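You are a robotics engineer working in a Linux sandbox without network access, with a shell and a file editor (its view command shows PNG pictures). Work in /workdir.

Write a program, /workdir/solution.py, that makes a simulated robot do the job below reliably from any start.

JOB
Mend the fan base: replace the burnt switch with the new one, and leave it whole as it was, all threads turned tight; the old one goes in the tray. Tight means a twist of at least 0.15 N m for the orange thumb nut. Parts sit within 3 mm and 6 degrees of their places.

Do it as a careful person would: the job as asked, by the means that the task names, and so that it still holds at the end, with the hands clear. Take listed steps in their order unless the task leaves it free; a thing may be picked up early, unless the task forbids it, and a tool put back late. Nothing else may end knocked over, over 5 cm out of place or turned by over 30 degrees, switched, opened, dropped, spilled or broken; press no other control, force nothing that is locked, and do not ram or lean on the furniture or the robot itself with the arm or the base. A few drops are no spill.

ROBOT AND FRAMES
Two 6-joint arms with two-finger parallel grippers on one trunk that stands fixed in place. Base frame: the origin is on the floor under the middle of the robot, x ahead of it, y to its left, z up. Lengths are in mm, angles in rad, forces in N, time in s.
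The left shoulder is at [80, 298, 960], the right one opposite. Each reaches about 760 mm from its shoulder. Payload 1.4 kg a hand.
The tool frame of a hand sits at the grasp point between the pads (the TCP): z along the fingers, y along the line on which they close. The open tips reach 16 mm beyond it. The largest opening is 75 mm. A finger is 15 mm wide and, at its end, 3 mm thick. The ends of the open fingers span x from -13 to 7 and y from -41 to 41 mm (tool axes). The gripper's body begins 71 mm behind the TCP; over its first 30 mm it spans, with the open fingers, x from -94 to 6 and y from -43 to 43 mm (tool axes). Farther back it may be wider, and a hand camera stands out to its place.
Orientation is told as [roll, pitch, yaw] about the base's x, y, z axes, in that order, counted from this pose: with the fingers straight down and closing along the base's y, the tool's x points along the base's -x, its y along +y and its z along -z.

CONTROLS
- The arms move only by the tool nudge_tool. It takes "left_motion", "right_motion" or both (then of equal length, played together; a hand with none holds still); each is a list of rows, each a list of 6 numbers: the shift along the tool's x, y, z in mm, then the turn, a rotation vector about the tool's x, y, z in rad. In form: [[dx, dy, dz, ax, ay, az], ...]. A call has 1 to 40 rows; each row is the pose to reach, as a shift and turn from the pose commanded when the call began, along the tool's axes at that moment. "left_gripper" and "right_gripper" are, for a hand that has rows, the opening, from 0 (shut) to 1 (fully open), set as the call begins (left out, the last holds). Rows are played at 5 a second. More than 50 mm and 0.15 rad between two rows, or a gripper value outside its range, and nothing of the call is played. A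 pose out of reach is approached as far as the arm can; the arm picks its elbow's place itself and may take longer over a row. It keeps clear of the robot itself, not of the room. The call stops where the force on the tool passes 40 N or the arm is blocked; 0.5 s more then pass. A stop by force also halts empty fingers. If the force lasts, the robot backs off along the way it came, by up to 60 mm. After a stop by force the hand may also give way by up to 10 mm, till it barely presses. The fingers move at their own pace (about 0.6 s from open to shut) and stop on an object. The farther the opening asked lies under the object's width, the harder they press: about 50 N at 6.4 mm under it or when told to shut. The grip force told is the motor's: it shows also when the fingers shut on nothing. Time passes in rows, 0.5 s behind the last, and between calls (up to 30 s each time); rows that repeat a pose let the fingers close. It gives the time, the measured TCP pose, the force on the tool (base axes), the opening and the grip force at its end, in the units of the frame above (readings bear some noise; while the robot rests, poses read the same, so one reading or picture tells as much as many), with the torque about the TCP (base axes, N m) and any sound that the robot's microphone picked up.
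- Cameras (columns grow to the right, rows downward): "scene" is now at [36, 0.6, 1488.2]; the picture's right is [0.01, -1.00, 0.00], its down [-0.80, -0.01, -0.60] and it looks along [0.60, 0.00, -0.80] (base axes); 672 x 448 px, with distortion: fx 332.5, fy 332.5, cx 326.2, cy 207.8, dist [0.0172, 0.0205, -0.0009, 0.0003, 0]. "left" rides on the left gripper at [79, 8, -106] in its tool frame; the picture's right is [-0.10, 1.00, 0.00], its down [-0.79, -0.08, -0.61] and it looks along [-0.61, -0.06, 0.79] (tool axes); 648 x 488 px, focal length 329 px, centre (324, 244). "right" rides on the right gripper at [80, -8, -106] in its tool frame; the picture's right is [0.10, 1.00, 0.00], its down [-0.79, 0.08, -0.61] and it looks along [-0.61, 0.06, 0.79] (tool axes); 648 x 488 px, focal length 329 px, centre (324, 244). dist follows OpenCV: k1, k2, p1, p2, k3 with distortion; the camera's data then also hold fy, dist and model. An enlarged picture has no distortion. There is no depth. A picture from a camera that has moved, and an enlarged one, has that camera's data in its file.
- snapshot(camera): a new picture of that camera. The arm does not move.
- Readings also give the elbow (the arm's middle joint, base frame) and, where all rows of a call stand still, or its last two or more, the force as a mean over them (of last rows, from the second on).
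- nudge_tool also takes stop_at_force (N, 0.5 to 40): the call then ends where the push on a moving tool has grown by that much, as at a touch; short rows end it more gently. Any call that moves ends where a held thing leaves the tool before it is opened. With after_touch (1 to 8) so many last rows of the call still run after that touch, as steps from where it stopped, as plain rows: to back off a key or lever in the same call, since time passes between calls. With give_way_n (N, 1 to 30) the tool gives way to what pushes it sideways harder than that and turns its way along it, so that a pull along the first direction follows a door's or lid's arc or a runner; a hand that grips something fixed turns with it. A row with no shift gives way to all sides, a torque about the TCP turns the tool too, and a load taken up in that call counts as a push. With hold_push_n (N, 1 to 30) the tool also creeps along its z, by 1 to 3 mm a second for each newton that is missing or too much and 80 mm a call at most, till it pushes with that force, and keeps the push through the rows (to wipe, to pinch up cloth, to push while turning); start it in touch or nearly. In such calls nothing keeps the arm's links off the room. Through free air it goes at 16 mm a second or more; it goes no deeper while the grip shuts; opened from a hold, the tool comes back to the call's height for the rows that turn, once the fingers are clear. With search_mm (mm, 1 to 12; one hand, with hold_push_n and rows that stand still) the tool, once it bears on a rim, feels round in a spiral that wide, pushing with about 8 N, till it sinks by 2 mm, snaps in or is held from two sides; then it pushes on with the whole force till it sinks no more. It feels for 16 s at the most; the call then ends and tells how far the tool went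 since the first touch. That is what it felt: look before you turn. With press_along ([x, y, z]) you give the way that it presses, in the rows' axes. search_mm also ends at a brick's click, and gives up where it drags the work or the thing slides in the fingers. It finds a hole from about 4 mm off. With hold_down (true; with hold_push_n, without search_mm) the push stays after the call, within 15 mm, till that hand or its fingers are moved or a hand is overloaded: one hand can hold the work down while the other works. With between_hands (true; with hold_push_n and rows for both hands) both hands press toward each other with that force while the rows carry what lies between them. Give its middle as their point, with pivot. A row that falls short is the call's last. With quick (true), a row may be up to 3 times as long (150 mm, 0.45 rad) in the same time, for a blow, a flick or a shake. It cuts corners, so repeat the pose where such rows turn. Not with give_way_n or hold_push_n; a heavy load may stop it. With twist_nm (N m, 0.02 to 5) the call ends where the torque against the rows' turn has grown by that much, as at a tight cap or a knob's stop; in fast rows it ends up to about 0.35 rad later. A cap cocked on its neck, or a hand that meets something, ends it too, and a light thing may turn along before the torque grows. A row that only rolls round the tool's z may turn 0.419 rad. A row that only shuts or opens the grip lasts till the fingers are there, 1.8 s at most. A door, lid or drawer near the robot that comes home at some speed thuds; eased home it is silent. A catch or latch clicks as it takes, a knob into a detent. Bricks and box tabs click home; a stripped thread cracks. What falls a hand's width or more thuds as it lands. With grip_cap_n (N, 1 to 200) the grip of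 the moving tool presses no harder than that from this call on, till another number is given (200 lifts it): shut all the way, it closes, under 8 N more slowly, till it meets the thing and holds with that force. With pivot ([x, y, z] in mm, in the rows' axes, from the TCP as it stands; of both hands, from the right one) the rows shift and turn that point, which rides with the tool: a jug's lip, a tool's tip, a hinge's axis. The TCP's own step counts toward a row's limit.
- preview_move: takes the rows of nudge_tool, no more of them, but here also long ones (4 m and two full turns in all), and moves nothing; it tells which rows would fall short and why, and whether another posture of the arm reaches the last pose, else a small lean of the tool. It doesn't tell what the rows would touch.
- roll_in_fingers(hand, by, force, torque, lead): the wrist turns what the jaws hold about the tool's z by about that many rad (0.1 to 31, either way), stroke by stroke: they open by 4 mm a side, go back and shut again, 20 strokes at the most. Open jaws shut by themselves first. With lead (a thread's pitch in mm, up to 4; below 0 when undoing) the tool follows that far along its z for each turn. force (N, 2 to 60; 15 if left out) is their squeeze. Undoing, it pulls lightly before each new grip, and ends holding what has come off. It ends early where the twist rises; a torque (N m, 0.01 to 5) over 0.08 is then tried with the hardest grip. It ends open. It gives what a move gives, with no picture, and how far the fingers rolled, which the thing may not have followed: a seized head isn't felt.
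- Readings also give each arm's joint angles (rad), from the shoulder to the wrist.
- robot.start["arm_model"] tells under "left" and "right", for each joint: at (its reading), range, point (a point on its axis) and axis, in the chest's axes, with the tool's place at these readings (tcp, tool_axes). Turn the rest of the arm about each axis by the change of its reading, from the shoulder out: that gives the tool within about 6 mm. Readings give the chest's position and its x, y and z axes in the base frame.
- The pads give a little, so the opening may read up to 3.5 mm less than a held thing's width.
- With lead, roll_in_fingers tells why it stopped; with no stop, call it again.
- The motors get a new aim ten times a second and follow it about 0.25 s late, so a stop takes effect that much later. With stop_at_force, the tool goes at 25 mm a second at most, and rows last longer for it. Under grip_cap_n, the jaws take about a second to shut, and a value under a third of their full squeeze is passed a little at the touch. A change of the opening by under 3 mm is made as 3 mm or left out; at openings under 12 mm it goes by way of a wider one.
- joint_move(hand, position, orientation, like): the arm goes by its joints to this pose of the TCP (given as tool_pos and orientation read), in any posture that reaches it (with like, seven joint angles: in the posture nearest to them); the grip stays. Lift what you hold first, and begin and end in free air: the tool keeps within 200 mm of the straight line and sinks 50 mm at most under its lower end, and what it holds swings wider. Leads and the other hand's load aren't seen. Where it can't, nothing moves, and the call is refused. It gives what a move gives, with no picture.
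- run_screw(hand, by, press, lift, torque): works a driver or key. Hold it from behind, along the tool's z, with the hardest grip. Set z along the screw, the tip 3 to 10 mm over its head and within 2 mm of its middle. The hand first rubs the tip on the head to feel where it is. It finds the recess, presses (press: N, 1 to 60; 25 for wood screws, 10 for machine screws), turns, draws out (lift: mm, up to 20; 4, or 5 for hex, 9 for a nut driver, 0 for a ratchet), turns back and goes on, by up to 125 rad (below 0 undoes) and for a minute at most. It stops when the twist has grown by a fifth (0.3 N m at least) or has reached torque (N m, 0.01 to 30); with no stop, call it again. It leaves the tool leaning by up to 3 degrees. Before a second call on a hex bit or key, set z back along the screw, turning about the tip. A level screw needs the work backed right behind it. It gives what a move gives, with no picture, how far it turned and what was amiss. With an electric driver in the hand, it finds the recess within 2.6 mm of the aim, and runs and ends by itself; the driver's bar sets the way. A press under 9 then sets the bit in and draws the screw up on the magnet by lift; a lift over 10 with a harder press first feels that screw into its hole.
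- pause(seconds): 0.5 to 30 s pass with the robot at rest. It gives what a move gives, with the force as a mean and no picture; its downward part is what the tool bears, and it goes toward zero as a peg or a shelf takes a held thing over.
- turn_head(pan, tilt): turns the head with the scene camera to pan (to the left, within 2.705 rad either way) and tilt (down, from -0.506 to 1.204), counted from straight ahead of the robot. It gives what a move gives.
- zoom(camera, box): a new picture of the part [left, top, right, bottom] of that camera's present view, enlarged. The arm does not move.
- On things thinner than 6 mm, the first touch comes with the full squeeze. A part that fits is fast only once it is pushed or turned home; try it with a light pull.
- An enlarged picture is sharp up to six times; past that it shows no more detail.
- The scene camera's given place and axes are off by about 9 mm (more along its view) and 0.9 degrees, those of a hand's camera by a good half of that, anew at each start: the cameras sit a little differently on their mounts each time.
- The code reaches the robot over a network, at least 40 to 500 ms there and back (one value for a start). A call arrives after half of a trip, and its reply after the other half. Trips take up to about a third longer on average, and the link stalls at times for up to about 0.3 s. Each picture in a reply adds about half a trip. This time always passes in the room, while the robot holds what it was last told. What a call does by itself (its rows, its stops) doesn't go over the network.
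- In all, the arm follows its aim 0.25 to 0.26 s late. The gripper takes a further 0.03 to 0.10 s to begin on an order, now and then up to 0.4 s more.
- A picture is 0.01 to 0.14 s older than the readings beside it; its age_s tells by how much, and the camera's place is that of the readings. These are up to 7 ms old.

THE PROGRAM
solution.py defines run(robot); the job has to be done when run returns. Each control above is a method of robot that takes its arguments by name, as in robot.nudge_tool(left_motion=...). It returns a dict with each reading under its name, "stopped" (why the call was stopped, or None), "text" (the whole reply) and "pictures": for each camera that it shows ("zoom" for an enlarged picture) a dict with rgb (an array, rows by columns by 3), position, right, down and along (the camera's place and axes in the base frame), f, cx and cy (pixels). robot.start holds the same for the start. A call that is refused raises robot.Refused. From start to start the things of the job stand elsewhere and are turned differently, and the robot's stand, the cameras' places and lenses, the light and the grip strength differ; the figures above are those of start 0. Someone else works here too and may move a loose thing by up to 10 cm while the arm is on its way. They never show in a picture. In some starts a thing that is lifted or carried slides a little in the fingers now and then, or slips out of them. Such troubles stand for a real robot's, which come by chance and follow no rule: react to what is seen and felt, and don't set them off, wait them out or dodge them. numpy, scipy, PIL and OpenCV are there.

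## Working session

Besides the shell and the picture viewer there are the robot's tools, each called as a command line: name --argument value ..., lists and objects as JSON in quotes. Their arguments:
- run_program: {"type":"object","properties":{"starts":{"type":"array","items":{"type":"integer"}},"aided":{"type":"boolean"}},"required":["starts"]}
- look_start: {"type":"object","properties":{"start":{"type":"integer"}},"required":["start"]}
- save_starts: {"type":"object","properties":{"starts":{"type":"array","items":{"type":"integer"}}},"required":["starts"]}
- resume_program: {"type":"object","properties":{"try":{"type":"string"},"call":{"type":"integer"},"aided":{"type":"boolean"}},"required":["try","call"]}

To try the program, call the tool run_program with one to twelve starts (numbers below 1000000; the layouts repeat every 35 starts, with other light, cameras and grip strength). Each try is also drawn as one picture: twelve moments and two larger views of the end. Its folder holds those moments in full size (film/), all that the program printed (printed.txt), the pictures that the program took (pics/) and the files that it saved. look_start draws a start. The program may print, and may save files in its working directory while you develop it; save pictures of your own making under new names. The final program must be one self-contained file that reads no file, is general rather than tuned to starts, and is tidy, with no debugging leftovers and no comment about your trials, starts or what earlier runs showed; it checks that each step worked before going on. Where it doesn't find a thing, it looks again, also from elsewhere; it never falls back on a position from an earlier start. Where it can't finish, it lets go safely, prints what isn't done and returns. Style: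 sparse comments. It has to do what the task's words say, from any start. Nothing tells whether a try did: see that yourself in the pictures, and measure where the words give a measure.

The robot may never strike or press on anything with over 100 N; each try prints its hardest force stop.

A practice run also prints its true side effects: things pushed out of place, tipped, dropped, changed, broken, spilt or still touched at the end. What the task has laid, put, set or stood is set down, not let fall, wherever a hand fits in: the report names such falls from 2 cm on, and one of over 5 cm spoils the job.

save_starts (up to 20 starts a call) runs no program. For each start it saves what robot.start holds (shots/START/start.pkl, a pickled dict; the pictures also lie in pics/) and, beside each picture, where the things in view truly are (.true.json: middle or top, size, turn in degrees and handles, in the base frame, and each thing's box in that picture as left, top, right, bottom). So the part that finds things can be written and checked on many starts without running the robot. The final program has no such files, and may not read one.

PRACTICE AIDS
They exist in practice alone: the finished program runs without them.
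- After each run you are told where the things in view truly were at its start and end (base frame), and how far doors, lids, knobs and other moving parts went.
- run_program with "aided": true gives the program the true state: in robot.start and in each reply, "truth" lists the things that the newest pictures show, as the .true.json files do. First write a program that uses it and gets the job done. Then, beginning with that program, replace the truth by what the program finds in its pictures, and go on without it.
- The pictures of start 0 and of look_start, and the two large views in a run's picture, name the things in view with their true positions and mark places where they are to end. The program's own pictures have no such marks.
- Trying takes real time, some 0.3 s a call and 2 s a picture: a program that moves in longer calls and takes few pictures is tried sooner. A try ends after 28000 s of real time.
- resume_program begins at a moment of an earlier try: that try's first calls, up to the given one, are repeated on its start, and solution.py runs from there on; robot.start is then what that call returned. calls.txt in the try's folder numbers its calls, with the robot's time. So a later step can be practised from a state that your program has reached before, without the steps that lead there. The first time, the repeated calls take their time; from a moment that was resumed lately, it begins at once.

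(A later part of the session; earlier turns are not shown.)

```bash
cd /workdir && sed -n 90,200p runs/008_start4/log.txt | cut -c1-260; ls runs/008_start4 runs/008_start4/pics | head -80; cat dev/summ.py; python3 dev/summ.py | cut -c1-220
```

```text
up 4.023107034219493
   truth [('orange thumb nut', [324.0, 218.0, 829.0], [26.0, 26.0, 15.0], -138.0, 0, [822.0, 837.0]), ('orange thumb nut', [436.0, 82.0, 828.0], [26.0, 26.0, 15.0], -90.0, 0, [820.0, 835.0])]
  117.9 l n1 gNone at [-78.   52.1 100.9] lag [-1.9 -1.4  2.7] [-0.5  0.5 -0.1] F [-1.1 -1.5  7.3] M [ 0.11 -0.03 -0.01] w 0.0 42.8  
  122.1 l n17 g38 at [-84.2  77.1 100.1] lag [-26.6   8.   -0.9] [1.8 6.3 2.9] F [-8.   0.7 14.6] M [ 0.09 -0.22  0.21] w 37.6 0.1  
stroke 8
  127.9 l n2 g0 at [-76.   85.9  99.8] lag [-18.3  16.7  -0.9] [4.5 4.  0.8] F [-5.4  6.3 12. ] M [-0.22 -0.28 -0.1 ] w 9.0 28.1 {'grip_cap_n': 30} 
  131.1 l n13 gNone at [-73.6  76.3 101.2] lag [-15.9  10.    0. ] [ 2.5  3.9 -1.6] F [-5.   3.1  3.6] M [-0.02  0.04  0.02] w 0.0 22.3  
  132.1 l n2 gNone at [-72.2  76.  104.3] lag [-14.5   9.7  -3.9] [ 2.5  3.7 -0.9] F [-2.9  1.7 -3.9] M [0.02 0.01 0.04] w 0.0 21.4  
up 3.090628043054039
   truth [('orange thumb nut', [324.0, 218.0, 829.0], [26.0, 26.0, 15.0], 155.0, 0, [822.0, 837.0]), ('orange thumb nut', [436.0, 82.0, 828.0], [26.0, 26.0, 15.0], -90.0, 0, [820.0, 835.0])]
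  133.2 l n1 gNone at [-72.5  76.7 102.8] lag [-14.8  10.4   1.6] [ 2.7  3.8 -0.9] F [-3.8  2.5  7.1] M [0.03 0.03 0.01] w 0.0 21.4  
  137.3 l n16 g38 at [-38.2  95.9 104.8] lag [19.4 26.2  4.4] [ 8.3 -5.2  1.7] F [ 4.8  8.3 -2.6] M [ 0.17 -0.08  0.11] w 37.2 0.1  
stroke 9
  139.3 l n2 g0 at [-46.4  80.7 102.6] lag [11.2 11.1  1.7] [ 3.4 -3.   0.4] F [2.8 5.1 0.3] M [ 0.03 -0.05 -0.02] w 0.8 0.0 {'grip_cap_n': 30} 
  142.6 l n13 gNone at [-54.4  86.  103.8] lag [ 3.3 19.5  2.8] [ 5.8 -1.  -0.7] F [0.7 8.4 0.8] M [-0.05 -0.07 -0.02] w 0.6 0.0  
  143.6 l n2 gNone at [-53.8  84.  108.6] lag [ 3.9 17.4  0.6] [ 5.4 -1.  -0.1] F [ 2.5  5.7 -2.8] M [ 0.07 -0.07 -0.01] w 0.8 0.1  
up 4.815986774879548
   truth [('orange thumb nut', [324.0, 218.0, 829.0], [26.0, 26.0, 15.0], 64.0, 0, [821.0, 837.0]), ('orange thumb nut', [436.0, 82.0, 828.0], [26.0, 26.0, 15.0], -90.0, 0, [820.0, 835.0])]
  144.5 l n1 gNone at [-54.1  84.  107.3] lag [ 3.6 17.4  6.3] [ 5.6 -1.2 -0.2] F [ 0.9  4.6 16. ] M [-0.1  -0.01 -0.03] w 0.6 0.1  
  148.5 l n16 g38 at [-54.2  71.2 101.9] lag [3.3 1.6 0.5] [ 0.5 -0.6  1. ] F [-1.6  0.4  0.1] M [ 0.   -0.02  0.05] w 37.8 0.0  
stroke 10
  150.1 l n2 g0 at [-56.2  69.6 101.7] lag [1.3 0.1 0.2] [-0.1 -0.1  0.5] F [-0.7 -0.9 -0.1] M [ 0.19 -0.02  0.02] w 25.2 26.0 {'grip_cap_n': 30} 
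  153.3 l n13 gNone at [-57.2  69.9 102.4] lag [0.4 3.4 0.7] [ 0.8 -0.4 -1. ] F [ 0.2  1.6 -0.2] M [ 0.1   0.21 -0.06] w 25.2 25.9  
  154.3 l n2 gNone at [-56.7  69.9 103.8] lag [ 0.9  3.4 -4.9] [ 0.8 -0.3 -0. ] F [  2.7   1.2 -19.6] M [ 0.03 -0.09 -0.05] w 25.2 26.3  
up 1.4028597470468185
   truth [('orange thumb nut', [324.0, 218.0, 829.0], [26.0, 26.0, 15.0], 106.0, 0, [821.0, 837.0]), ('orange thumb nut', [436.0, 82.0, 828.0], [26.0, 26.0, 15.0], -90.0, 0, [820.0, 835.0])]
  155.3 l n1 gNone at [-57.2  70.1 102.4] lag [0.4 3.6 0.7] [ 0.9 -0.2  0. ] F [1.  1.3 0.5] M [-0.01  0.15 -0.02] w 25.2 25.6  
  159.3 l n16 g38 at [-54.6  71.  102.8] lag [2.9 1.4 1.1] [ 0.4 -0.7  1. ] F [-2.3 -0.1 -0.5] M [ 0.   -0.02  0.07] w 38.0 0.1  
stroke 11
  161.1 l n2 g0 at [-56.5  69.2 102.6] lag [ 1.  -0.3  0.8] [-0.3 -0.2  0.5] F [-0.6 -0.2  0.2] M [-0.15  0.03  0.04] w 25.2 25.9 {'grip_cap_n': 30} 
  164.3 l n13 gNone at [-56.7  69.9 103.1] lag [0.9 3.4 1.2] [ 1. -0. -1.] F [-1.6  2.8  3.4] M [-0.25 -0.14 -0.08] w 25.2 26.0  
  165.3 l n2 gNone at [-56.6  69.8 104.4] lag [ 1.   3.3 -4.5] [ 0.8 -0.2  0. ] F [  1.4   1.7 -18.1] M [ 0.08 -0.02 -0.04] w 25.2 26.4  
up 1.297941008059638
   truth [('orange thumb nut', [324.0, 218.0, 829.0], [26.0, 26.0, 15.0], -164.0, 0, [822.0, 837.0]), ('orange thumb nut', [436.0, 82.0, 828.0], [26.0, 26.0, 15.0], -90.0, 0, [820.0, 835.0])]
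  166.3 l n1 gNone at [-57.   69.9 103.4] lag [0.6 3.4 1.5] [ 1.  -0.   0.1] F [-0.9  2.6  1.7] M [-0.23 -0.14 -0.01] w 25.2 26.4  
  170.3 l n16 g38 at [-54.   71.2 103.2] lag [3.5 1.6 1.2] [ 0.5 -0.7  1.2] F [-1.7 -0.4 -0.4] M [ 0.   -0.04  0.05] w 38.0 0.0  
stroke 12
  172.1 l n2 g0 at [-56.   69.1 102.7] lag [ 1.5 -0.4  0.6] [-0.1 -0.1  0.3] F [-1.4 -0.7  0.4] M [ 0.05 -0.16  0.03] w 25.2 26.2 {'grip_cap_n': 30} 
  175.3 l n13 gNone at [-56.7  70.2 103.2] lag [0.9 3.7 1. ] [ 0.8  0.1 -1.2] F [-1.1  2.4  3.3] M [-0.03  0.14 -0.02] w 25.2 25.3  
  176.3 l n2 gNone at [-56.6  69.9 104.5] lag [ 1.   3.4 -4.7] [ 0.9 -0.2  0.1] F [ -0.3   3.6 -18.8] M [ 0.04 -0.1  -0.09] w 25.2 25.9  
up 1.2672179225889977
   truth [('orange thumb nut', [324.0, 218.0, 830.0], [26.0, 26.0, 15.0], -74.0, 0, [822.0, 837.0]), ('orange thumb nut', [436.0, 82.0, 828.0], [26.0, 26.0, 15.0], -90.0, 0, [820.0, 835.0])]
  177.3 l n1 gNone at [-57.   69.8 103.5] lag [0.6 3.3 1.3] [ 1.1 -0.2  0. ] F [-0.4  2.9  1.2] M [-0.19  0.01  0.01] w 25.2 25.5  
  182.1 l n16 g38 at [-54.2  71.3 102.7] lag [3.3 1.7 0.5] [ 0.6 -0.6  1.2] F [-1.9  0.4  0.6] M [0.01 0.   0.05] w 38.0 0.1  
stroke 13
  183.7 l n2 g0 at [-56.4  69.2 102.8] lag [ 1.1 -0.3  0.5] [-0.2 -0.1  0.4] F [-0.3 -0.2 -0.1] M [-0.16  0.03  0.01] w 25.2 25.7 {'grip_cap_n': 30} 
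  186.9 l n13 gNone at [-57.   70.4 103.1] lag [0.6 3.9 0.7] [ 1.1 -0.1 -1.1] F [-1.9  1.7  3.5] M [ 0.02  0.02 -0.02] w 25.2 26.0  
  187.9 l n2 gNone at [-56.5  69.9 104.7] lag [ 1.1  3.4 -4.7] [ 0.9 -0.2 -0.1] F [  0.3   1.7 -18.5] M [ 0.12 -0.07 -0.05] w 25.2 26.1  
up 1.6029041755570006
   truth [('orange thumb nut', [324.0, 218.0, 830.0], [26.0, 26.0, 15.0], 16.0, 0, [822.0, 838.0]), ('orange thumb nut', [436.0, 82.0, 828.0], [26.0, 26.0, 15.0], -90.0, 0, [820.0, 835.0])]
  188.9 l n1 gNone at [-57.1  69.9 103.2] lag [0.5 3.4 0.8] [ 1.  -0.2 -0.1] F [-0.1  1.8 -0.8] M [ 0.03  0.07 -0.03] w 25.2 26.0  
  192.9 l n16 g38 at [-54.8  71.  102.9] lag [2.7 1.4 0.4] [ 0.5 -0.9  1. ] F [-0.8  0.6 -0.7] M [ 0.   -0.04  0.03] w 38.0 0.0  
  194.1 l n3 gNone at [-52.1  70.9 127.5] lag [ 2.8 -0.1 -0.4] [-0.1 -0.6 -0.3] F [-0.6  0.1 -0.6] M [-0.03  0.   -0.03] w 38.0 0.1  
  sight l 0.97 280 change [-0.2 -0.3 -0.4] [-0.08  0.04 -0.06] at [-51.9  69.9 127. ]
   truth [('black base cover', [380.0, 150.0, 838.0], [191.0, 171.0, 45.0], -90.0, 0, [816.0, 861.0]), ('new switch', [375.0, -29.0, 748.0], [34.0, 16.0, 23.0], 51.0, 90, [740.0, 756.0]), ('orange thumb nut', [324.0, 218.0, 830.0], [26.0, 26.0, 15.0], 16.0, 0,
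runs/008_start4:
calls.txt
film
film.png
log.txt
pics
printed.txt
solution.py

runs/008_start4/pics:
000_left.json
000_left.png
000_right.json
000_right.png
000_scene.json
000_scene.png
002_left.json
002_left.png
005_left.json
005_left.png
010_left.json
010_left.png
020_left.json
020_left.png
023_left.json
023_left.png
026_left.json
026_left.png
028_left.json
028_left.png
037_scene.json
037_scene.png
045_scene.json
045_scene.png
053_scene.json
053_scene.png
061_scene.json
061_scene.png
068_scene.json
068_scene.png
075_scene.json
075_scene.png
082_scene.json
082_scene.png
089_scene.json
089_scene.png
096_scene.json
096_scene.png
103_scene.json
103_scene.png
110_scene.json
110_scene.png
117_scene.json
117_scene.png
124_scene.json
124_scene.png
131_scene.json
131_scene.png
135_left.json
135_left.png
136_zoom.json
136_zoom.png
137_scene.json
137_scene.png
import json,pickle,glob,sys
from PIL import Image
import numpy as np
ids=sorted(int(p.split('/')[1]) for p in glob.glob('shots/*'))
for i in ids:
    T=json.load(open(f'shots/{i}/pics/000_scene.true.json'))['things']
    s=pickle.load(open(f'shots/{i}/start.pkl','rb'))
    print(i, s['left_tool_pos'], s['right_tool_pos'], s['chest position'])
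    for t in T: print('    ',t['name'],t.get('centre',t.get('top')),t['size'],t['yaw'],t.get('tilt'))
for k in range(0,len(ids),12):
    ims=[Image.open(f'shots/{i}/pics/000_scene.png') for i in ids[k:k+12]]
    W=Image.new('RGB',(672*3,448*4))
    for j,im in enumerate(ims): W.paste(im,(672*(j%3),448*(j//3)))
    W.save(f'dev/scenes{k//12}.png')
s=pickle.load(open(f'shots/0/start.pkl','rb'))
for k,v in s.items():
    if k!='pictures': print(k,repr(v))
print({k:(v if k!='rgb' else v.shape) for k,v in s['pictures']['scene'].items()})
0 [326.6, 266.5, 1016.2] [268.6, -58.6, 1016.0] [0.0, -0.1, 959.9]
     black base cover [530.0, 150.0, 838.0] [191.0, 171.0, 45.0] -90.0 0
     new switch [526.0, -195.0, 748.0] [34.0, 16.0, 23.0] 176.0 90
     orange thumb nut [474.0, 218.0, 828.0] [26.0, 26.0, 15.0] -90.0 0
     orange thumb nut [586.0, 82.0, 828.0] [26.0, 26.0, 15.0] -90.0 0
     scrap [550.0, -104.0, 744.0] [114.0, 84.0] -175.0 None
     switch block [420.0, -90.0, 745.0] [110.0, 50.0, 11.0] -90.0 0
     tray [550.0, -104.0, 754.0] [120.0, 90.0, 28.0] -175.0 0
1 [294.6, 266.8, 1016.2] [400.1, -301.4, 884.6] [0.0, -0.0, 960.0]
     black base cover [480.0, 150.0, 838.0] [191.0, 171.0, 45.0] -90.0 0
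     new switch [337.0, 51.0, 748.0] [34.0, 16.0, 23.0] 20.0 90
     orange thumb nut [424.0, 218.0, 828.0] [26.0, 26.0, 15.0] -90.0 0
     orange thumb nut [536.0, 82.0, 828.0] [26.0, 26.0, 15.0] -90.0 0
     scrap [478.0, -82.0, 744.0] [114.0, 84.0] 70.0 None
     switch block [370.0, -90.0, 745.0] [110.0, 50.0, 11.0] -90.0 0
     tray [478.0, -82.0, 754.0] [120.0, 90.0, 28.0] 70.0 0
2 [279.1, 183.8, 1015.8] [269.8, -42.5, 1016.5] [0.1, 0.1, 960.1]
     black base cover [480.0, 150.0, 838.0] [191.0, 171.0, 45.0] -90.0 0
     new switch [346.0, -177.0, 748.0] [34.0, 16.0, 23.0] -168.0 90
     orange thumb nut [424.0, 218.0, 828.0] [26.0, 26.0, 15.0] -90.0 0
     orange thumb nut [536.0, 82.0, 828.0] [26.0, 26.0, 15.0] -90.0 0
     scrap [506.0, -118.0, 744.0] [114.0, 84.0] -169.0 None
     switch block [370.0, -90.0, 745.0] [110.0, 50.0, 11.0] -90.0 0
     tray [506.0, -118.0, 754.0] [120.0, 90.0, 28.0] -169.0 0
3 [315.0, 241.8, 1015.8] [270.8, -33.4, 1015.7] [0.1, 0.1, 960.0]
     black base cover [480.0, 200.0, 838.0] [191.0, 171.0, 45.0] -90.0 0
     new switch [398.0, 57.0, 752.0] [34.0, 16.0, 23.0] 0.0 118
     orange thumb nut [424.0, 268.0, 828.0] [26.0, 26.0, 15.0] -90.0 0
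     orange thumb nut [536.0, 132.0, 828.0] [26.0, 26.0, 15.0] -90.0 0
     scrap [510.0, -36.0, 744.0] [114.0, 84.0] 153.0 None
     switch block [370.0, -40.0, 745.0] [110.0, 50.0, 11.0] -90.0 0
     tray [510.0, -36.0, 754.0] [120.0, 90.0, 28.0] 153.0 0
4 [278.7, 183.8, 1016.4] [399.7, -298.9, 884.8] [-0.0, -0.0, 960.1]
     black base cover [380.0, 150.0, 838.0] [191.0, 171.0, 45.0] -90.0 0
     new switch [375.0, -29.0, 748.0] [34.0, 16.0, 23.0] 51.0 90
     orange thumb nut [324.0, 218.0, 828.0] [26.0, 26.0, 15.0] -90.0 0
     orange thumb nut [436.0, 82.0, 828.0] [26.0, 26.0, 15.0] -90.0 0
     scrap [470.0, -150.0, 744.0] [114.0, 84.0] -90.0 None
     tray [470.0, -150.0, 754.0] [120.0, 90.0, 28.0] -90.0 0
     switch block [270.0, -90.0, 745.0] [110.0, 50.0, 11.0] -90.0 0
     leaflet [617.0, 256.0, 873.0] [420.0, 193.0, 265.0] -81.0 0
5 [309.3, 301.7, 1015.3] [311.6, -242.7, 1016.1] [0.3, 0.1, 959.9]
     black base cover [410.0, -127.0, 838.0] [191.0, 171.0, 45.0] -135.0 0
     new switch [193.0, -272.0, 748.0] [34.0, 16.0, 23.0] -147.0 90
     orange thumb nut [419.0, -40.0, 828.0] [26.0, 26.0, 15.0] -135.0 0
     orange thumb nut [402.0, -215.0, 828.0] [26.0, 26.0, 15.0] -135.0 0
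     scrap [258.0, -323.0, 744.0] [114.0, 84.0] -128.0 None
     tray [258.0, -323.0, 754.0] [120.0, 90.0, 28.0] -128.0 0
     switch block [163.0, -219.0, 745.0] [110.0, 50.0, 11.0] -135.0 0
     leaflet [589.0, -303.0, 873.0] [420.0, 193.0, 265.0] -128.0 0
6 [286.0, 172.4, 1016.4] [396.7, -301.2, 884.9] [-0.3, -0.2, 959.9]
     black base cover [530.0, 150.0, 838.0] [191.0, 171.0, 45.0] -90.0 0
     new switch [444.0, 3.0, 753.0] [34.0, 16.0, 23.0] 110.0 90
     orange thumb nut [474.0, 218.0, 828.0] [26.0, 26.0, 15.0] -90.0 0
     orange thumb nut [586.0, 82.0, 828.0] [26.0, 26.0, 15.0] -90.0 0
     scrap [559.0, -83.0, 744.0] [114.0, 84.0] -94.0 None
     switch block [420.0, -90.0, 745.0] [110.0, 50.0, 11.0] -90.0 0
     tray [559.0, -83.0, 754.0] [120.0, 90.0, 28.0] -94.0 0
7 [311.5, 245.9, 1015.9] [270.1, -39.0, 1016.7] [-0.0, 0.1, 960.1]
     black base cover [480.0, 150.0, 838.0] [191.0, 171.0, 45.0] -90.0 0
     orange thumb nut [424.0, 218.0, 828.0] [26.0, 26.0, 15.0] -90.0 0
     orange thumb nut [536.0, 82.0, 828.0] [26.0, 26.0, 15.0] -90.0 0
     scrap [477.0, -85.0, 744.0] [114.0, 84.0] -106.0 None
     switch block [370.0, -90.0, 745.0] [110.0, 50.0, 11.0] -90.0 0
     tray [477.0, -85.0, 754.0] [120.0, 90.0, 28.0] -106.0 0
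8 [285.3, 176.3, 1016.2] [269.4, -40.4, 1016.9] [0.0, -0.0, 960.2]
     black base cover [530.0, 150.0, 838.0] [191.0, 171.0, 45.0] -90.0 0
     new switch [336.0, 164.0, 748.0] [34.0, 16.0, 23.0] 180.0 90
     orange thumb nut [474.0, 218.0, 828.0] [26.0, 26.0, 15.0] -90.0 0
     orange thumb nut [586.0, 82.0, 828.0] [26.0, 26.0, 15.0] -90.0 0
     scrap [606.0, -67.0, 744.0] [114.0, 84.0] -54.0 None
     switch block [420.0, -90.0, 745.0] [110.0, 50.0, 11.0] -90.0 0
     tray [606.0, -67.0, 754.0] [120.0, 90.0, 28.0] -54.0 0
9 [311.1, 288.3, 1016.0] [400.5, -299.1, 884.9] [0.1, 0.0, 960.0]
     black base cover [480.0, 200.0, 838.0] [191.0, 171.0, 45.0] -90.0 0
     new switch [339.0, 192.0, 748.0] [34.0, 16.0, 23.0] 132.0 90
     orange thumb nut [424.0, 268.0, 828.0] [26.0, 26.0, 15.0] -90.0 0
     orange thumb nut [536.0, 132.0, 828.0] [26.0, 26.0, 15.0] -90.0 0
     scrap [570.0, -100.0, 744.0] [114.0, 84.0] -90.0 None
     tray [570.0, -100.0, 754.0] [120.0, 90.0, 28.0] -90.0 0
     switch block [370.0, -40.0, 745.0] [110.0, 50.0, 11.0] -90.0 0
10 [294.4, 157.7, 1016.2] [262.2, -81.3, 1016.1] [-0.1, 0.1, 959.9]
     black base cover [530.0, 100.0, 838.0] [191.0, 171.0, 45.0] -90.0 0
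     new switch [340.0, 9.0, 748.0] [34.0, 16.0, 23.0] 88.0 90
     orange thumb nut [474.0, 168.0, 828.0] [26.0, 26.0, 15.0] -90.0 0
     orange thumb nut [586.0, 32.0, 828.0] [26.0, 26.0, 15.0] -90.0 0
     scrap [539.0, -139.0, 744.0] [114.0, 84.0] -134.0 None
     switch block [420.0, -140.0, 745.0] [110.0, 50.0, 11.0] -90.0 0
     tray [539.0, -139.0, 754.0] [120.0, 90.0, 28.0] -134.0 0
11 [309.2, 301.7, 1015.7] [303.1, -253.2, 1016.2] [-0.0, -0.1, 959.9]
     black base cover [445.0, -163.0, 838.0] [191.0, 171.0, 45.0] -135.0 0
     new switch [225.0, -146.0, 748.0] [34.0, 16.0, 23.0] -124.0 90
     orange thumb nut [454.0, -75.0, 828.0] [26.0, 26.0, 15.0] -135.0 0
     orange thumb nut [437.0, -250.0, 828.0] [26.0, 26.0, 15.0] -135.0 0
     scrap [315.0, -333.0, 744.0] [114.0, 84.0] -86.0 None
     tray [315.0, -333.0, 754.0] [120.0, 90.0, 28.0] -86.0 0
     switch block [198.0, -255.0, 745.0] [110.0, 50.0, 11.0] -135.0 0
     leaflet [676.0, -411.0, 873.0] [420.0, 193.0, 265.0] -134.0 0
12 [263.9, 296.7, 1015.6] [400.4, -302.0, 884.6] [0.0, 0.1, 960.0]
     black base cover [480.0, 200.0, 838.0] [191.0, 171.0, 45.0] -90.0 0
     new switch [459.0, -181.0, 748.0] [34.0, 16.0, 23.0] 168.0 90
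     orange thumb nut [424.0, 268.0, 828.0] [26.0, 26.0, 15.0] -90.0 0
     orange thumb nut [536.0, 132.0, 828.0] [26.0, 26.0, 15.0] -90.0 0
     scrap [519.0, -33.0, 744.0] [114.0, 84.0] 18.0 None
     switch block [370.0, -40.0, 745.0] [110.0, 50.0, 11.0] -90.0 0
     tray [519.0, -33.0, 754.0] [120.0, 90.0, 28.0] 18.0 0
13 [300.0, 260.5, 1015.7] [272.1, -32.8, 1016.0] [0.0, -0.0, 960.0]
     black base cover [530.0, 150.0, 838.0] [191.0, 171.0, 45.0] -90.0 0
     new switch [371.0, -264.0, 748.0] [34.0, 16.0, 23.0] -132.0 90
     orange thumb nut [474.0, 218.0, 828.0] [26.0, 26.0, 15.0] -90.0 0
     orange thumb nut [586.0, 82.0, 828.0] [26.0, 26.0, 15.0] -90.0 0
     scrap [527.0, -108.0, 744.0] [114.0, 84.0] -74.0 None
     switch block [420.0, -90.0, 745.0] [110.0, 50.0, 11.0] -90.0 0
     tray [527.0, -108.0, 754.0] [120.0, 90.0, 28.0] -74.0 0
14 [276.7, 187.0, 1016.1] [267.4, -61.7, 1016.1] [-0.2, 0.1, 960.2]
     black base cover [530.0, 150.0, 838.0] [191.0, 171.0, 45.0] -90.0 0
     new switch [373.0, 180.0, 748.0] [34.0, 16.0, 23.0] 17.0 90
     orange thumb nut [474.0, 218.0, 828.0] [26.0, 26.0, 15.0] -90.0 0
     orange thumb nut [586.0, 82.0, 828.0] [26.0, 26.0, 15.0] -90.0 0
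     scrap [611.0, -53.0, 744.0] [114.0, 84.0] -17.0 None
     switch block [420.0, -90.0, 745.0] [110.0, 50.0, 11.0] -90.0 0
     tray [611.0, -53.0, 754.0] [120.0, 90.0, 28.0] -17.0 0
15 [297.4, 155.9, 1016.1] [267.5, -53.5, 1016.6] [-0.0, -0.0, 960.1]
     black base cover [380.0, 100.0, 838.0] [191.0, 171.0, 45.0] -90.0 0
     new switch [212.0, 95.0, 748.0] [34.0, 16.0, 23.0] 142.0 90
     orange thumb nut [324.0, 168.0, 828.0] [26.0, 26.0, 15.0] -90.0 0
     orange thumb nut [436.0, 32.0, 828.0] [26.0, 26.0, 15.0] -90.0 0
     scrap [362.0, -181.0, 744.0] [114.0, 84.0] 84.0 None
     switch block [270.0, -140.0, 745.0] [110.0, 50.0, 11.0] -90.0 0
     tray [362.0, -181.0, 754.0] [120.0, 90.0, 28.0] 84.0 0
     leaflet [685.0, 20.0, 873.0] [420.0, 193.0, 265.0] -99.0 0
16 [309.6, 301.8, 1015.5] [291.8, -303.2, 1015.9] [-0.1, -0.1, 960.0]
     black base cover [375.0, -163.0, 838.0] [191.0, 171.0, 45.0] -135.0 0
     new switch [258.0, -300.0, 748.0] [34.0, 16.0, 23.0] 135.0 90
     orange thumb nut [383.0, -75.0, 828.0] [26.0, 26.0, 15.0] -135.0 0
     orange thumb nut [366.0, -250.0, 828.0] [26.0, 26.0, 15.0] -135.0 0
     scrap [226.0, -438.0, 744.0] [114.0, 84.0] -135.0 None
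     tray [226.0, -438.0, 754.0] [120.0, 90.0, 28.0] -135.0 0
     leaflet [644.0, -320.0, 873.0] [420.0, 193.0, 265.0] -134.0 0
17 [289.8, 170.8, 1016.0] [268.6, -50.1, 1017.0] [0.0, 0.0, 960.1]
     black base cover [430.0, 100.0, 838.0] [191.0, 171.0, 45.0] -90.0 0
     new switch [311.0, -256.0, 753.0] [34.0, 16.0, 23.0] -3.0 90
     orange thumb nut [374.0, 168.0, 828.0] [26.0, 26.0, 15.0] -90.0 0
     orange thumb nut [486.0, 32.0, 828.0] [26.0, 26.0, 15.0] -90.0 0
     scrap [472.0, -112.0, 744.0] [114.0, 84.0] -145.0 None
     switch block [344.0, -229.0, 745.0] [110.0, 50.0, 11.0] -91.0 0
     tray [472.0, -112.0, 754.0] [120.0, 90.0, 28.0] -145.0 0
18 [301.2, 144.6, 1016.6] [301.2, -144.5, 1016.4] [-0.1, 0.1, 960.1]
     black base cover [480.0, 50.0, 838.0] [191.0, 171.0, 45.0] -90.0 0
     new switch [571.0, -133.0, 748.0] [34.0, 16.0, 23.0] -83.0 90
     orange thumb nut [424.0, 118.0, 828.0] [26.0, 26.0, 15.0] -90.0 0
     orange thumb nut [536.0, -18.0, 828.0] [26.0, 26.0, 15.0] -90.0 0
     scrap [570.0, -250.0, 744.0] [114.0, 84.0] -90.0 None
     switch block [370.0, -190.0, 745.0] [110.0, 50.0, 11.0] -90.0 0
     tray [570.0, -250.0, 754.0] [120.0, 90.0, 28.0] -90.0 0
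     leaflet [698.0, 175.0, 873.0] [420.0, 193.0, 265.0] -90.0 0
19 [309.2, 298.1, 1015.2] [284.9, -275.8, 1015.7] [0.1, 0.2, 959.9]
     black base cover [410.0, -127.0, 838.0] [191.0, 171.0, 45.0] -135.0 0
     new switch [251.0, -222.0, 748.0] [34.0, 16.0, 23.0] -177.0 90
     orange thumb nut [419.0, -40.0, 828.0] [26.0, 26.0, 15.0] -135.0 0
     orange thumb nut [402.0, -215.0, 828.0] [26.0, 26.0, 15.0] -135.0 0
     scrap [307.0, -321.0, 744.0] [114.0, 84.0] -81.0 None
     tray [307.0, -321.0, 754.0] [120.0, 90.0, 28.0] -81.0 0
     switch block [163.0, -219.0, 745.0] [110.0, 50.0, 11.0] -135.0 0
     leaflet [688.0, -244.0, 873.0] [420.0, 193.0, 265.0] -121.0 0
20 [287.0, 170.6, 1016.0] [265.8, -68.2, 1016.1] [0.1, 0.0, 959.9]
     black base cover [480.0, 50.0, 838.0] [191.0, 171.0, 45.0] -90.0 0
     new switch [305.0, -169.0, 748.0] [34.0, 16.0, 23.0] -37.0 90
     orange thumb nut [424.0, 118.0, 828.0] [26.0, 26.0, 15.0] -90.0 0
     orange thumb nut [536.0, -18.0, 828.0] [26.0, 26.0, 15.0] -90.0 0
     scrap [497.0, -179.0, 744.0] [114.0, 84.0] -120.0 None
     switch block [370.0, -190.0, 745.0] [110.0, 50.0, 11.0] -90.0 0
     tray [497.0, -179.0, 754.0] [120.0, 90.0, 28.0] -120.0 0
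21 [280.4, 278.5, 1015.8] [400.3, -300.0, 884.5] [0.1, -0.0, 960.0]
     black base cover [530.0, 250.0, 838.0] [191.0, 171.0, 45.0] -90.0 0
     new switch [481.0, -10.0, 748.0] [34.0, 16.0, 23.0] 121.0 90
     orange thumb nut [474.0, 318.0, 828.0] [26.0, 26.0, 15.0] -90.0 0
     orange thumb nut [586.0, 182.0, 828.0] [26.0, 26.0, 15.0] -90.0 0
     scrap [620.0, -50.0, 744.0] [114.0, 84.0] -90.0 None
     bulb housing [510.0, -598.0, 781.0] [54.0, 54.0, 70.0] -65.0 0
     switch block [420.0, 10.0, 745.0] [110.0, 50.0, 11.0] -90.0 0
     tray [620.0, -50.0, 754.0] [120.0, 90.0, 28.0] -90.0 0
     housing board [510.0, -680.0, 751.0] [240.0, 70.0, 22.0] -90.0 0
22 [294.2, 162.4, 1016.1] [270.2, -39.4, 1016.5] [-0.0, 0.0, 960.1]
     black base cover [430.0, 100.0, 838.0] [191.0, 171.0, 45.0] -90.0 0
     new switch [282.0, 53.0, 748.0] [34.0, 16.0, 23.0] 133.0 90
     orange thumb nut [374.0, 168.0, 828.0] [26.0, 26.0, 15.0] -90.0 0
     orange thumb nut [486.0, 32.0, 828.0] [26.0, 26.0, 15.0] -90.0 0
     scrap [461.0, -146.0, 744.0] [114.0, 84.0] 162.0 None
     switch block [320.0, -140.0, 745.0] [110.0, 50.0, 11.0] -90.0 0
     tray [461.0, -146.0, 754.0] [120.0, 90.0, 28.0] 162.0 0
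23 [309.0, 301.3, 1016.0] [295.1, -263.1, 1016.0] [0.0, 0.0, 960.0]
     black base cover [445.0, -163.0, 838.0] [191.0, 171.0, 45.0] -135.0 0
     new switch [211.0, -136.0, 748.0] [34.0, 16.0, 23.0] 171.0 90
     orange thumb nut [454.0, -75.0, 828.0] [26.0, 26.0, 15.0] -135.0 0
     orange thumb nut [437.0, -250.0, 828.0] [26.0, 26.0, 15.0] -135.0 0
     scrap [276.0, -335.0, 744.0] [114.0, 84.0] 4.0 None
     tray [276.0, -335.0, 754.0] [120.0, 90.0, 28.0] 4.0 0
     switch block [198.0, -255.0, 745.0] [110.0, 50.0, 11.0] -135.0 0
     leaflet [665.0, -372.0, 873.0] [420.0, 193.0, 265.0] -145.0 0
24 [275.2, 283.6, 1015.7] [399.7, -299.1, 884.5] [-0.0, -0.1, 959.9]
     black base cover [380.0, 150.0, 838.0] [191.0, 171.0, 45.0] -90.0 0
     new switch [229.0, 36.0, 748.0] [34.0, 16.0, 23.0] 1.0 90
     orange thumb nut [324.0, 218.0, 828.0] [26.0, 26.0, 15.0] -90.0 0
     orange thumb nut [436.0, 82.0, 828.0] [26.0, 26.0, 15.0] -90.0 0
     scrap [410.0, -92.0, 744.0] [114.0, 84.0] 102.0 None
     tray [410.0, -92.0, 754.0] [120.0, 90.0, 28.0] 102.0 0
     switch block [270.0, -90.0, 745.0] [110.0, 50.0, 11.0] -90.0 0
     leaflet [639.0, 250.0, 873.0] [420.0, 193.0, 265.0] -99.0 0
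25 [297.0, 263.5, 1016.1] [400.1, -302.4, 884.3] [0.0, -0.2, 960.0]
     black base cover [530.0, 200.0, 838.0] [191.0, 171.0, 45.0] -90.0 0
     new switch [375.0, 158.0, 748.0] [34.0, 16.0, 23.0] 130.0 90
     orange thumb nut [474.0, 268.0, 828.0] [26.0, 26.0, 15.0] -90.0 0
     orange thumb nut [586.0, 132.0, 828.0] [26.0, 26.0, 15.0] -90.0 0
     scrap [537.0, -77.0, 744.0] [114.0, 84.0] -46.0 None
     tray [537.0, -77.0, 754.0] [120.0, 90.0, 28.0] -46.0 0
     switch block [420.0, -40.0, 745.0] [110.0, 50.0, 11.0] -90.0 0
     bulb housing [510.0, -648.0, 781.0] [54.0, 54.0, 70.0] -65.0 0
26 [308.9, 300.8, 1014.9] [306.9, -336.2, 1016.0] [0.1, -0.2, 960.2]
     black base cover [410.0, -127.0, 838.0] [191.0, 171.0, 45.0] -135.0 0
     new switch [242.0, -56.0, 748.0] [34.0, 16.0, 23.0] -172.0 90
     orange thumb nut [419.0, -40.0, 828.0] [26.0, 26.0, 15.0] -135.0 0
     orange thumb nut [402.0, -215.0, 828.0] [26.0, 26.0, 15.0] -135.0 0
     scrap [262.0, -403.0, 744.0] [114.0, 84.0] -135.0 None
     tray [262.0, -403.0, 754.0] [120.0, 90.0, 28.0] -135.0 0
     switch block [163.0, -219.0, 745.0] [110.0, 50.0, 11.0] -135.0 0
     leaflet [577.0, -375.0, 873.0] [420.0, 193.0, 265.0] -141.0 0
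27 [283.7, 279.0, 1015.9] [400.3, -301.5, 884.4] [0.1, 0.0, 959.9]
     black base cover [480.0, 250.0, 838.0] [191.0, 171.0, 45.0] -90.0 0
     new switch [413.0, -135.0, 748.0] [34.0, 16.0, 23.0] -104.0 90
     orange thumb nut [424.0, 318.0, 828.0] [26.0, 26.0, 15.0] -90.0 0
     orange thumb nut [536.0, 182.0, 828.0] [26.0, 26.0, 15.0] -90.0 0
     scrap [570.0, -50.0, 744.0] [114.0, 84.0] -90.0 None
     bulb housing [460.0, -598.0, 781.0] [54.0, 54.0, 70.0] -65.0 0
     tray [570.0, -50.0, 754.0] [120.0, 90.0, 28.0] -90.0 0
     switch block [370.0, 10.0, 745.0] [110.0, 50.0, 11.0] -90.0 0
     housing board [460.0, -680.0, 751.0] [240.0, 70.0, 22.0] -90.0 0
28 [319.6, 301.8, 1016.4] [399.9, -300.2, 884.4] [0.0, -0.0, 960.0]
     black base cover [480.0, 200.0, 838.0] [191.0, 171.0, 45.0] -90.0 0
     new switch [430.0, 24.0, 748.0] [34.0, 16.0, 23.0] -48.0 90
     orange thumb nut [424.0, 268.0, 828.0] [26.0, 26.0, 15.0] -90.0 0
     orange thumb nut [536.0, 132.0, 828.0] [26.0, 26.0, 15.0] -90.0 0
     scrap [537.0, -14.0, 744.0] [114.0, 84.0] -10.0 None
     switch block [370.0, -40.0, 745.0] [110.0, 50.0, 11.0] -90.0 0
     tray [537.0, -14.0, 754.0] [120.0, 90.0, 28.0] -10.0 0
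29 [277.3, 189.1, 1015.8] [277.6, -430.7, 1014.1] [-0.0, -0.0, 959.8]
     black base cover [430.0, 100.0, 838.0] [191.0, 171.0, 45.0] -90.0 0
     new switch [520.0, -93.0, 748.0] [34.0, 16.0, 23.0] -46.0 90
     orange thumb nut [374.0, 168.0, 828.0] [26.0, 26.0, 15.0] -90.0 0
     orange thumb nut [486.0, 32.0, 828.0] [26.0, 26.0, 15.0] -90.0 0
     scrap [520.0, -200.0, 744.0] [114.0, 84.0] -90.0 None
     switch block [320.0, -140.0, 745.0] [110.0, 50.0, 11.0] -90.0 0
     bulb housing [410.0, -748.0, 781.0] [54.0, 54.0, 70.0] -65.0 0
     tray [520.0, -200.0, 754.0] [120.0, 90.0, 28.0] -90.0 0
30 [295.1, 162.5, 1015.8] [259.6, -89.4, 1016.0] [-0.0, 0.0, 960.0]
     black base cover [430.0, 100.0, 838.0] [191.0, 171.0, 45.0] -90.0 0
     new switch [512.0, -92.0, 748.0] [34.0, 16.0, 23.0] -77.0 90
     orange thumb nut [374.0, 168.0, 828.0] [26.0, 26.0, 15.0] -90.0 0
     orange thumb nut [486.0, 32.0, 828.0] [26.0, 26.0, 15.0] -90.0 0
     scrap [520.0, -200.0, 744.0] [114.0, 84.0] -90.0 None
     switch block [320.0, -140.0, 745.0] [110.0, 50.0, 11.0] -90.0 0
     tray [520.0, -200.0, 754.0] [120.0, 90.0, 28.0] -90.0 0
31 [332.3, 291.6, 1016.3] [284.2, -27.7, 1015.0] [0.1, 0.1, 960.0]
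     black base cover [530.0, 150.0, 838.0] [191.0, 171.0, 45.0] -90.0 0
     new switch [383.0, 37.0, 748.0] [34.0, 16.0, 23.0] -60.0 90
     orange thumb nut [474.0, 218.0, 828.0] [26.0, 26.0, 15.0] -90.0 0
     orange thumb nut [586.0, 82.0, 828.0] [26.0, 26.0, 15.0] -90.0 0
     scrap [535.0, -118.0, 744.0] [114.0, 84.0] -107.0 None
     switch block [420.0, -90.0, 745.0] [110.0, 50.0, 11.0] -90.0 0
     tray [535.0, -118.0, 754.0] [120.0, 90.0, 28.0] -107.0 0
32 [317.5, 320.1, 1016.1] [400.2, -302.3, 884.5] [-0.0, 0.0, 960.1]
     black base cover [530.0, 200.0, 838.0] [191.0, 171.0, 45.0] -90.0 0
     new switch [349.0, 164.0, 748.0] [34.0, 16.0, 23.0] 152.0 90
     orange thumb nut [474.0, 268.0, 828.0] [26.0, 26.0, 15.0] -90.0 0
     orange thumb nut [586.0, 132.0, 828.0] [26.0, 26.0, 15.0] -90.0 0
     scrap [545.0, -2.0, 744.0] [114.0, 84.0] 98.0 None
     switch block [420.0, -40.0, 745.0] [110.0, 50.0, 11.0] -90.0 0
     tray [545.0, -2.0, 754.0] [120.0, 90.0, 28.0] 98.0 0
33 [275.7, 189.7, 1015.6] [270.3, -35.9, 1016.3] [-0.1, 0.1, 960.0]
     black base cover [430.0, 150.0, 838.0] [191.0, 171.0, 45.0] -90.0 0
     new switch [260.0, -185.0, 748.0] [34.0, 16.0, 23.0] 7.0 90
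     orange thumb nut [374.0, 218.0, 828.0] [26.0, 26.0, 15.0] -90.0 0
     orange thumb nut [486.0, 82.0, 828.0] [26.0, 26.0, 15.0] -90.0 0
     scrap [410.0, -108.0, 744.0] [114.0, 84.0] 93.0 None
     switch block [289.0, -124.0, 745.0] [110.0, 50.0, 11.0] -90.0 0
     tray [410.0, -108.0, 754.0] [120.0, 90.0, 28.0] 93.0 0
34 [282.7, 276.6, 1015.6] [400.0, -300.5, 884.5] [0.1, 0.0, 959.9]
     black base cover [530.0, 200.0, 838.0] [191.0, 171.0, 45.0] -90.0 0
     new switch [379.0, 212.0, 748.0] [34.0, 16.0, 23.0] 151.0 90
     orange thumb nut [474.0, 268.0, 828.0] [26.0, 26.0, 15.0] -90.0 0
     orange thumb nut [586.0, 132.0, 828.0] [26.0, 26.0, 15.0] -90.0 0
     scrap [595.0, -1.0, 744.0] [114.0, 84.0] -179.0 None
     switch block [420.0, -40.0, 745.0] [110.0, 50.0, 11.0] -90.0 0
     tray [595.0, -1.0, 754.0] [120.0, 90.0, 28.0] -179.0 0
stopped None
text 't: 0.0\nleft_tool_pos: [326.6, 266.5, 1016.2]\nleft_orientation: [0.007, -0.01, -0.007]\nleft_wrist_force: [-0.7, 0.5, 0.6]\nleft_ft_torque: [-0.03, -0.01, 0.0]\nleft_width: 75.0\nleft_finger_force: 0.0\nleft_joint
t 0.0
left_tool_pos [326.6, 266.5, 1016.2]
left_orientation [0.007, -0.01, -0.007]
left_wrist_force [-0.7, 0.5, 0.6]
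left_ft_torque [-0.03, -0.01, 0.0]
left_width 75.0
left_finger_force 0.0
left_joint angles [0.112, 0.154, 0.0, 1.513, 1.464, 1.578, 0.105]
left_elbow [119.9, 293.1, 1221.0]
right_tool_pos [268.6, -58.6, 1016.0]
right_orientation [0.001, -0.007, 0.011]
right_wrist_force [0.0, 0.4, 0.3]
right_ft_torque [0.0, 0.02, 0.03]
right_width 75.0
right_finger_force 0.0
right_joint angles [0.766, 0.307, 0.0, 1.325, 1.503, 1.574, 0.756]
right_elbow [132.0, -231.0, 1212.1]
chest position [0.0, -0.1, 959.9]
chest axes [[1.0, 0.0004, 0.0], [-0.0004, 1.0, 0.0], [0.0, 0.0, 1.0]]
head pan, tilt [0.007, 0.922]
arm_model {'left': {'at': [0.1124, 0.15429, 0.00017, 1.51407, 1.46398, 1.57795, 0.10524], 'range': [[-2.58309, 3.01942], [-1.53589, 2.05949], [0.0, 0.0], [0.03491, 3.05433], [-1.53589, 1.53589], [0.03491, 3.10669], [-2.0
{'position': array([3.6000e+01, 6.0000e-01, 1.4882e+03]), 'right': array([ 0.0071, -1.    ,  0.    ]), 'down': array([-0.7969, -0.0057, -0.6041]), 'along': array([ 0.6041,  0.0043, -0.7969]), 'f': 332.5, 'cx': 326.2, 'cy
```

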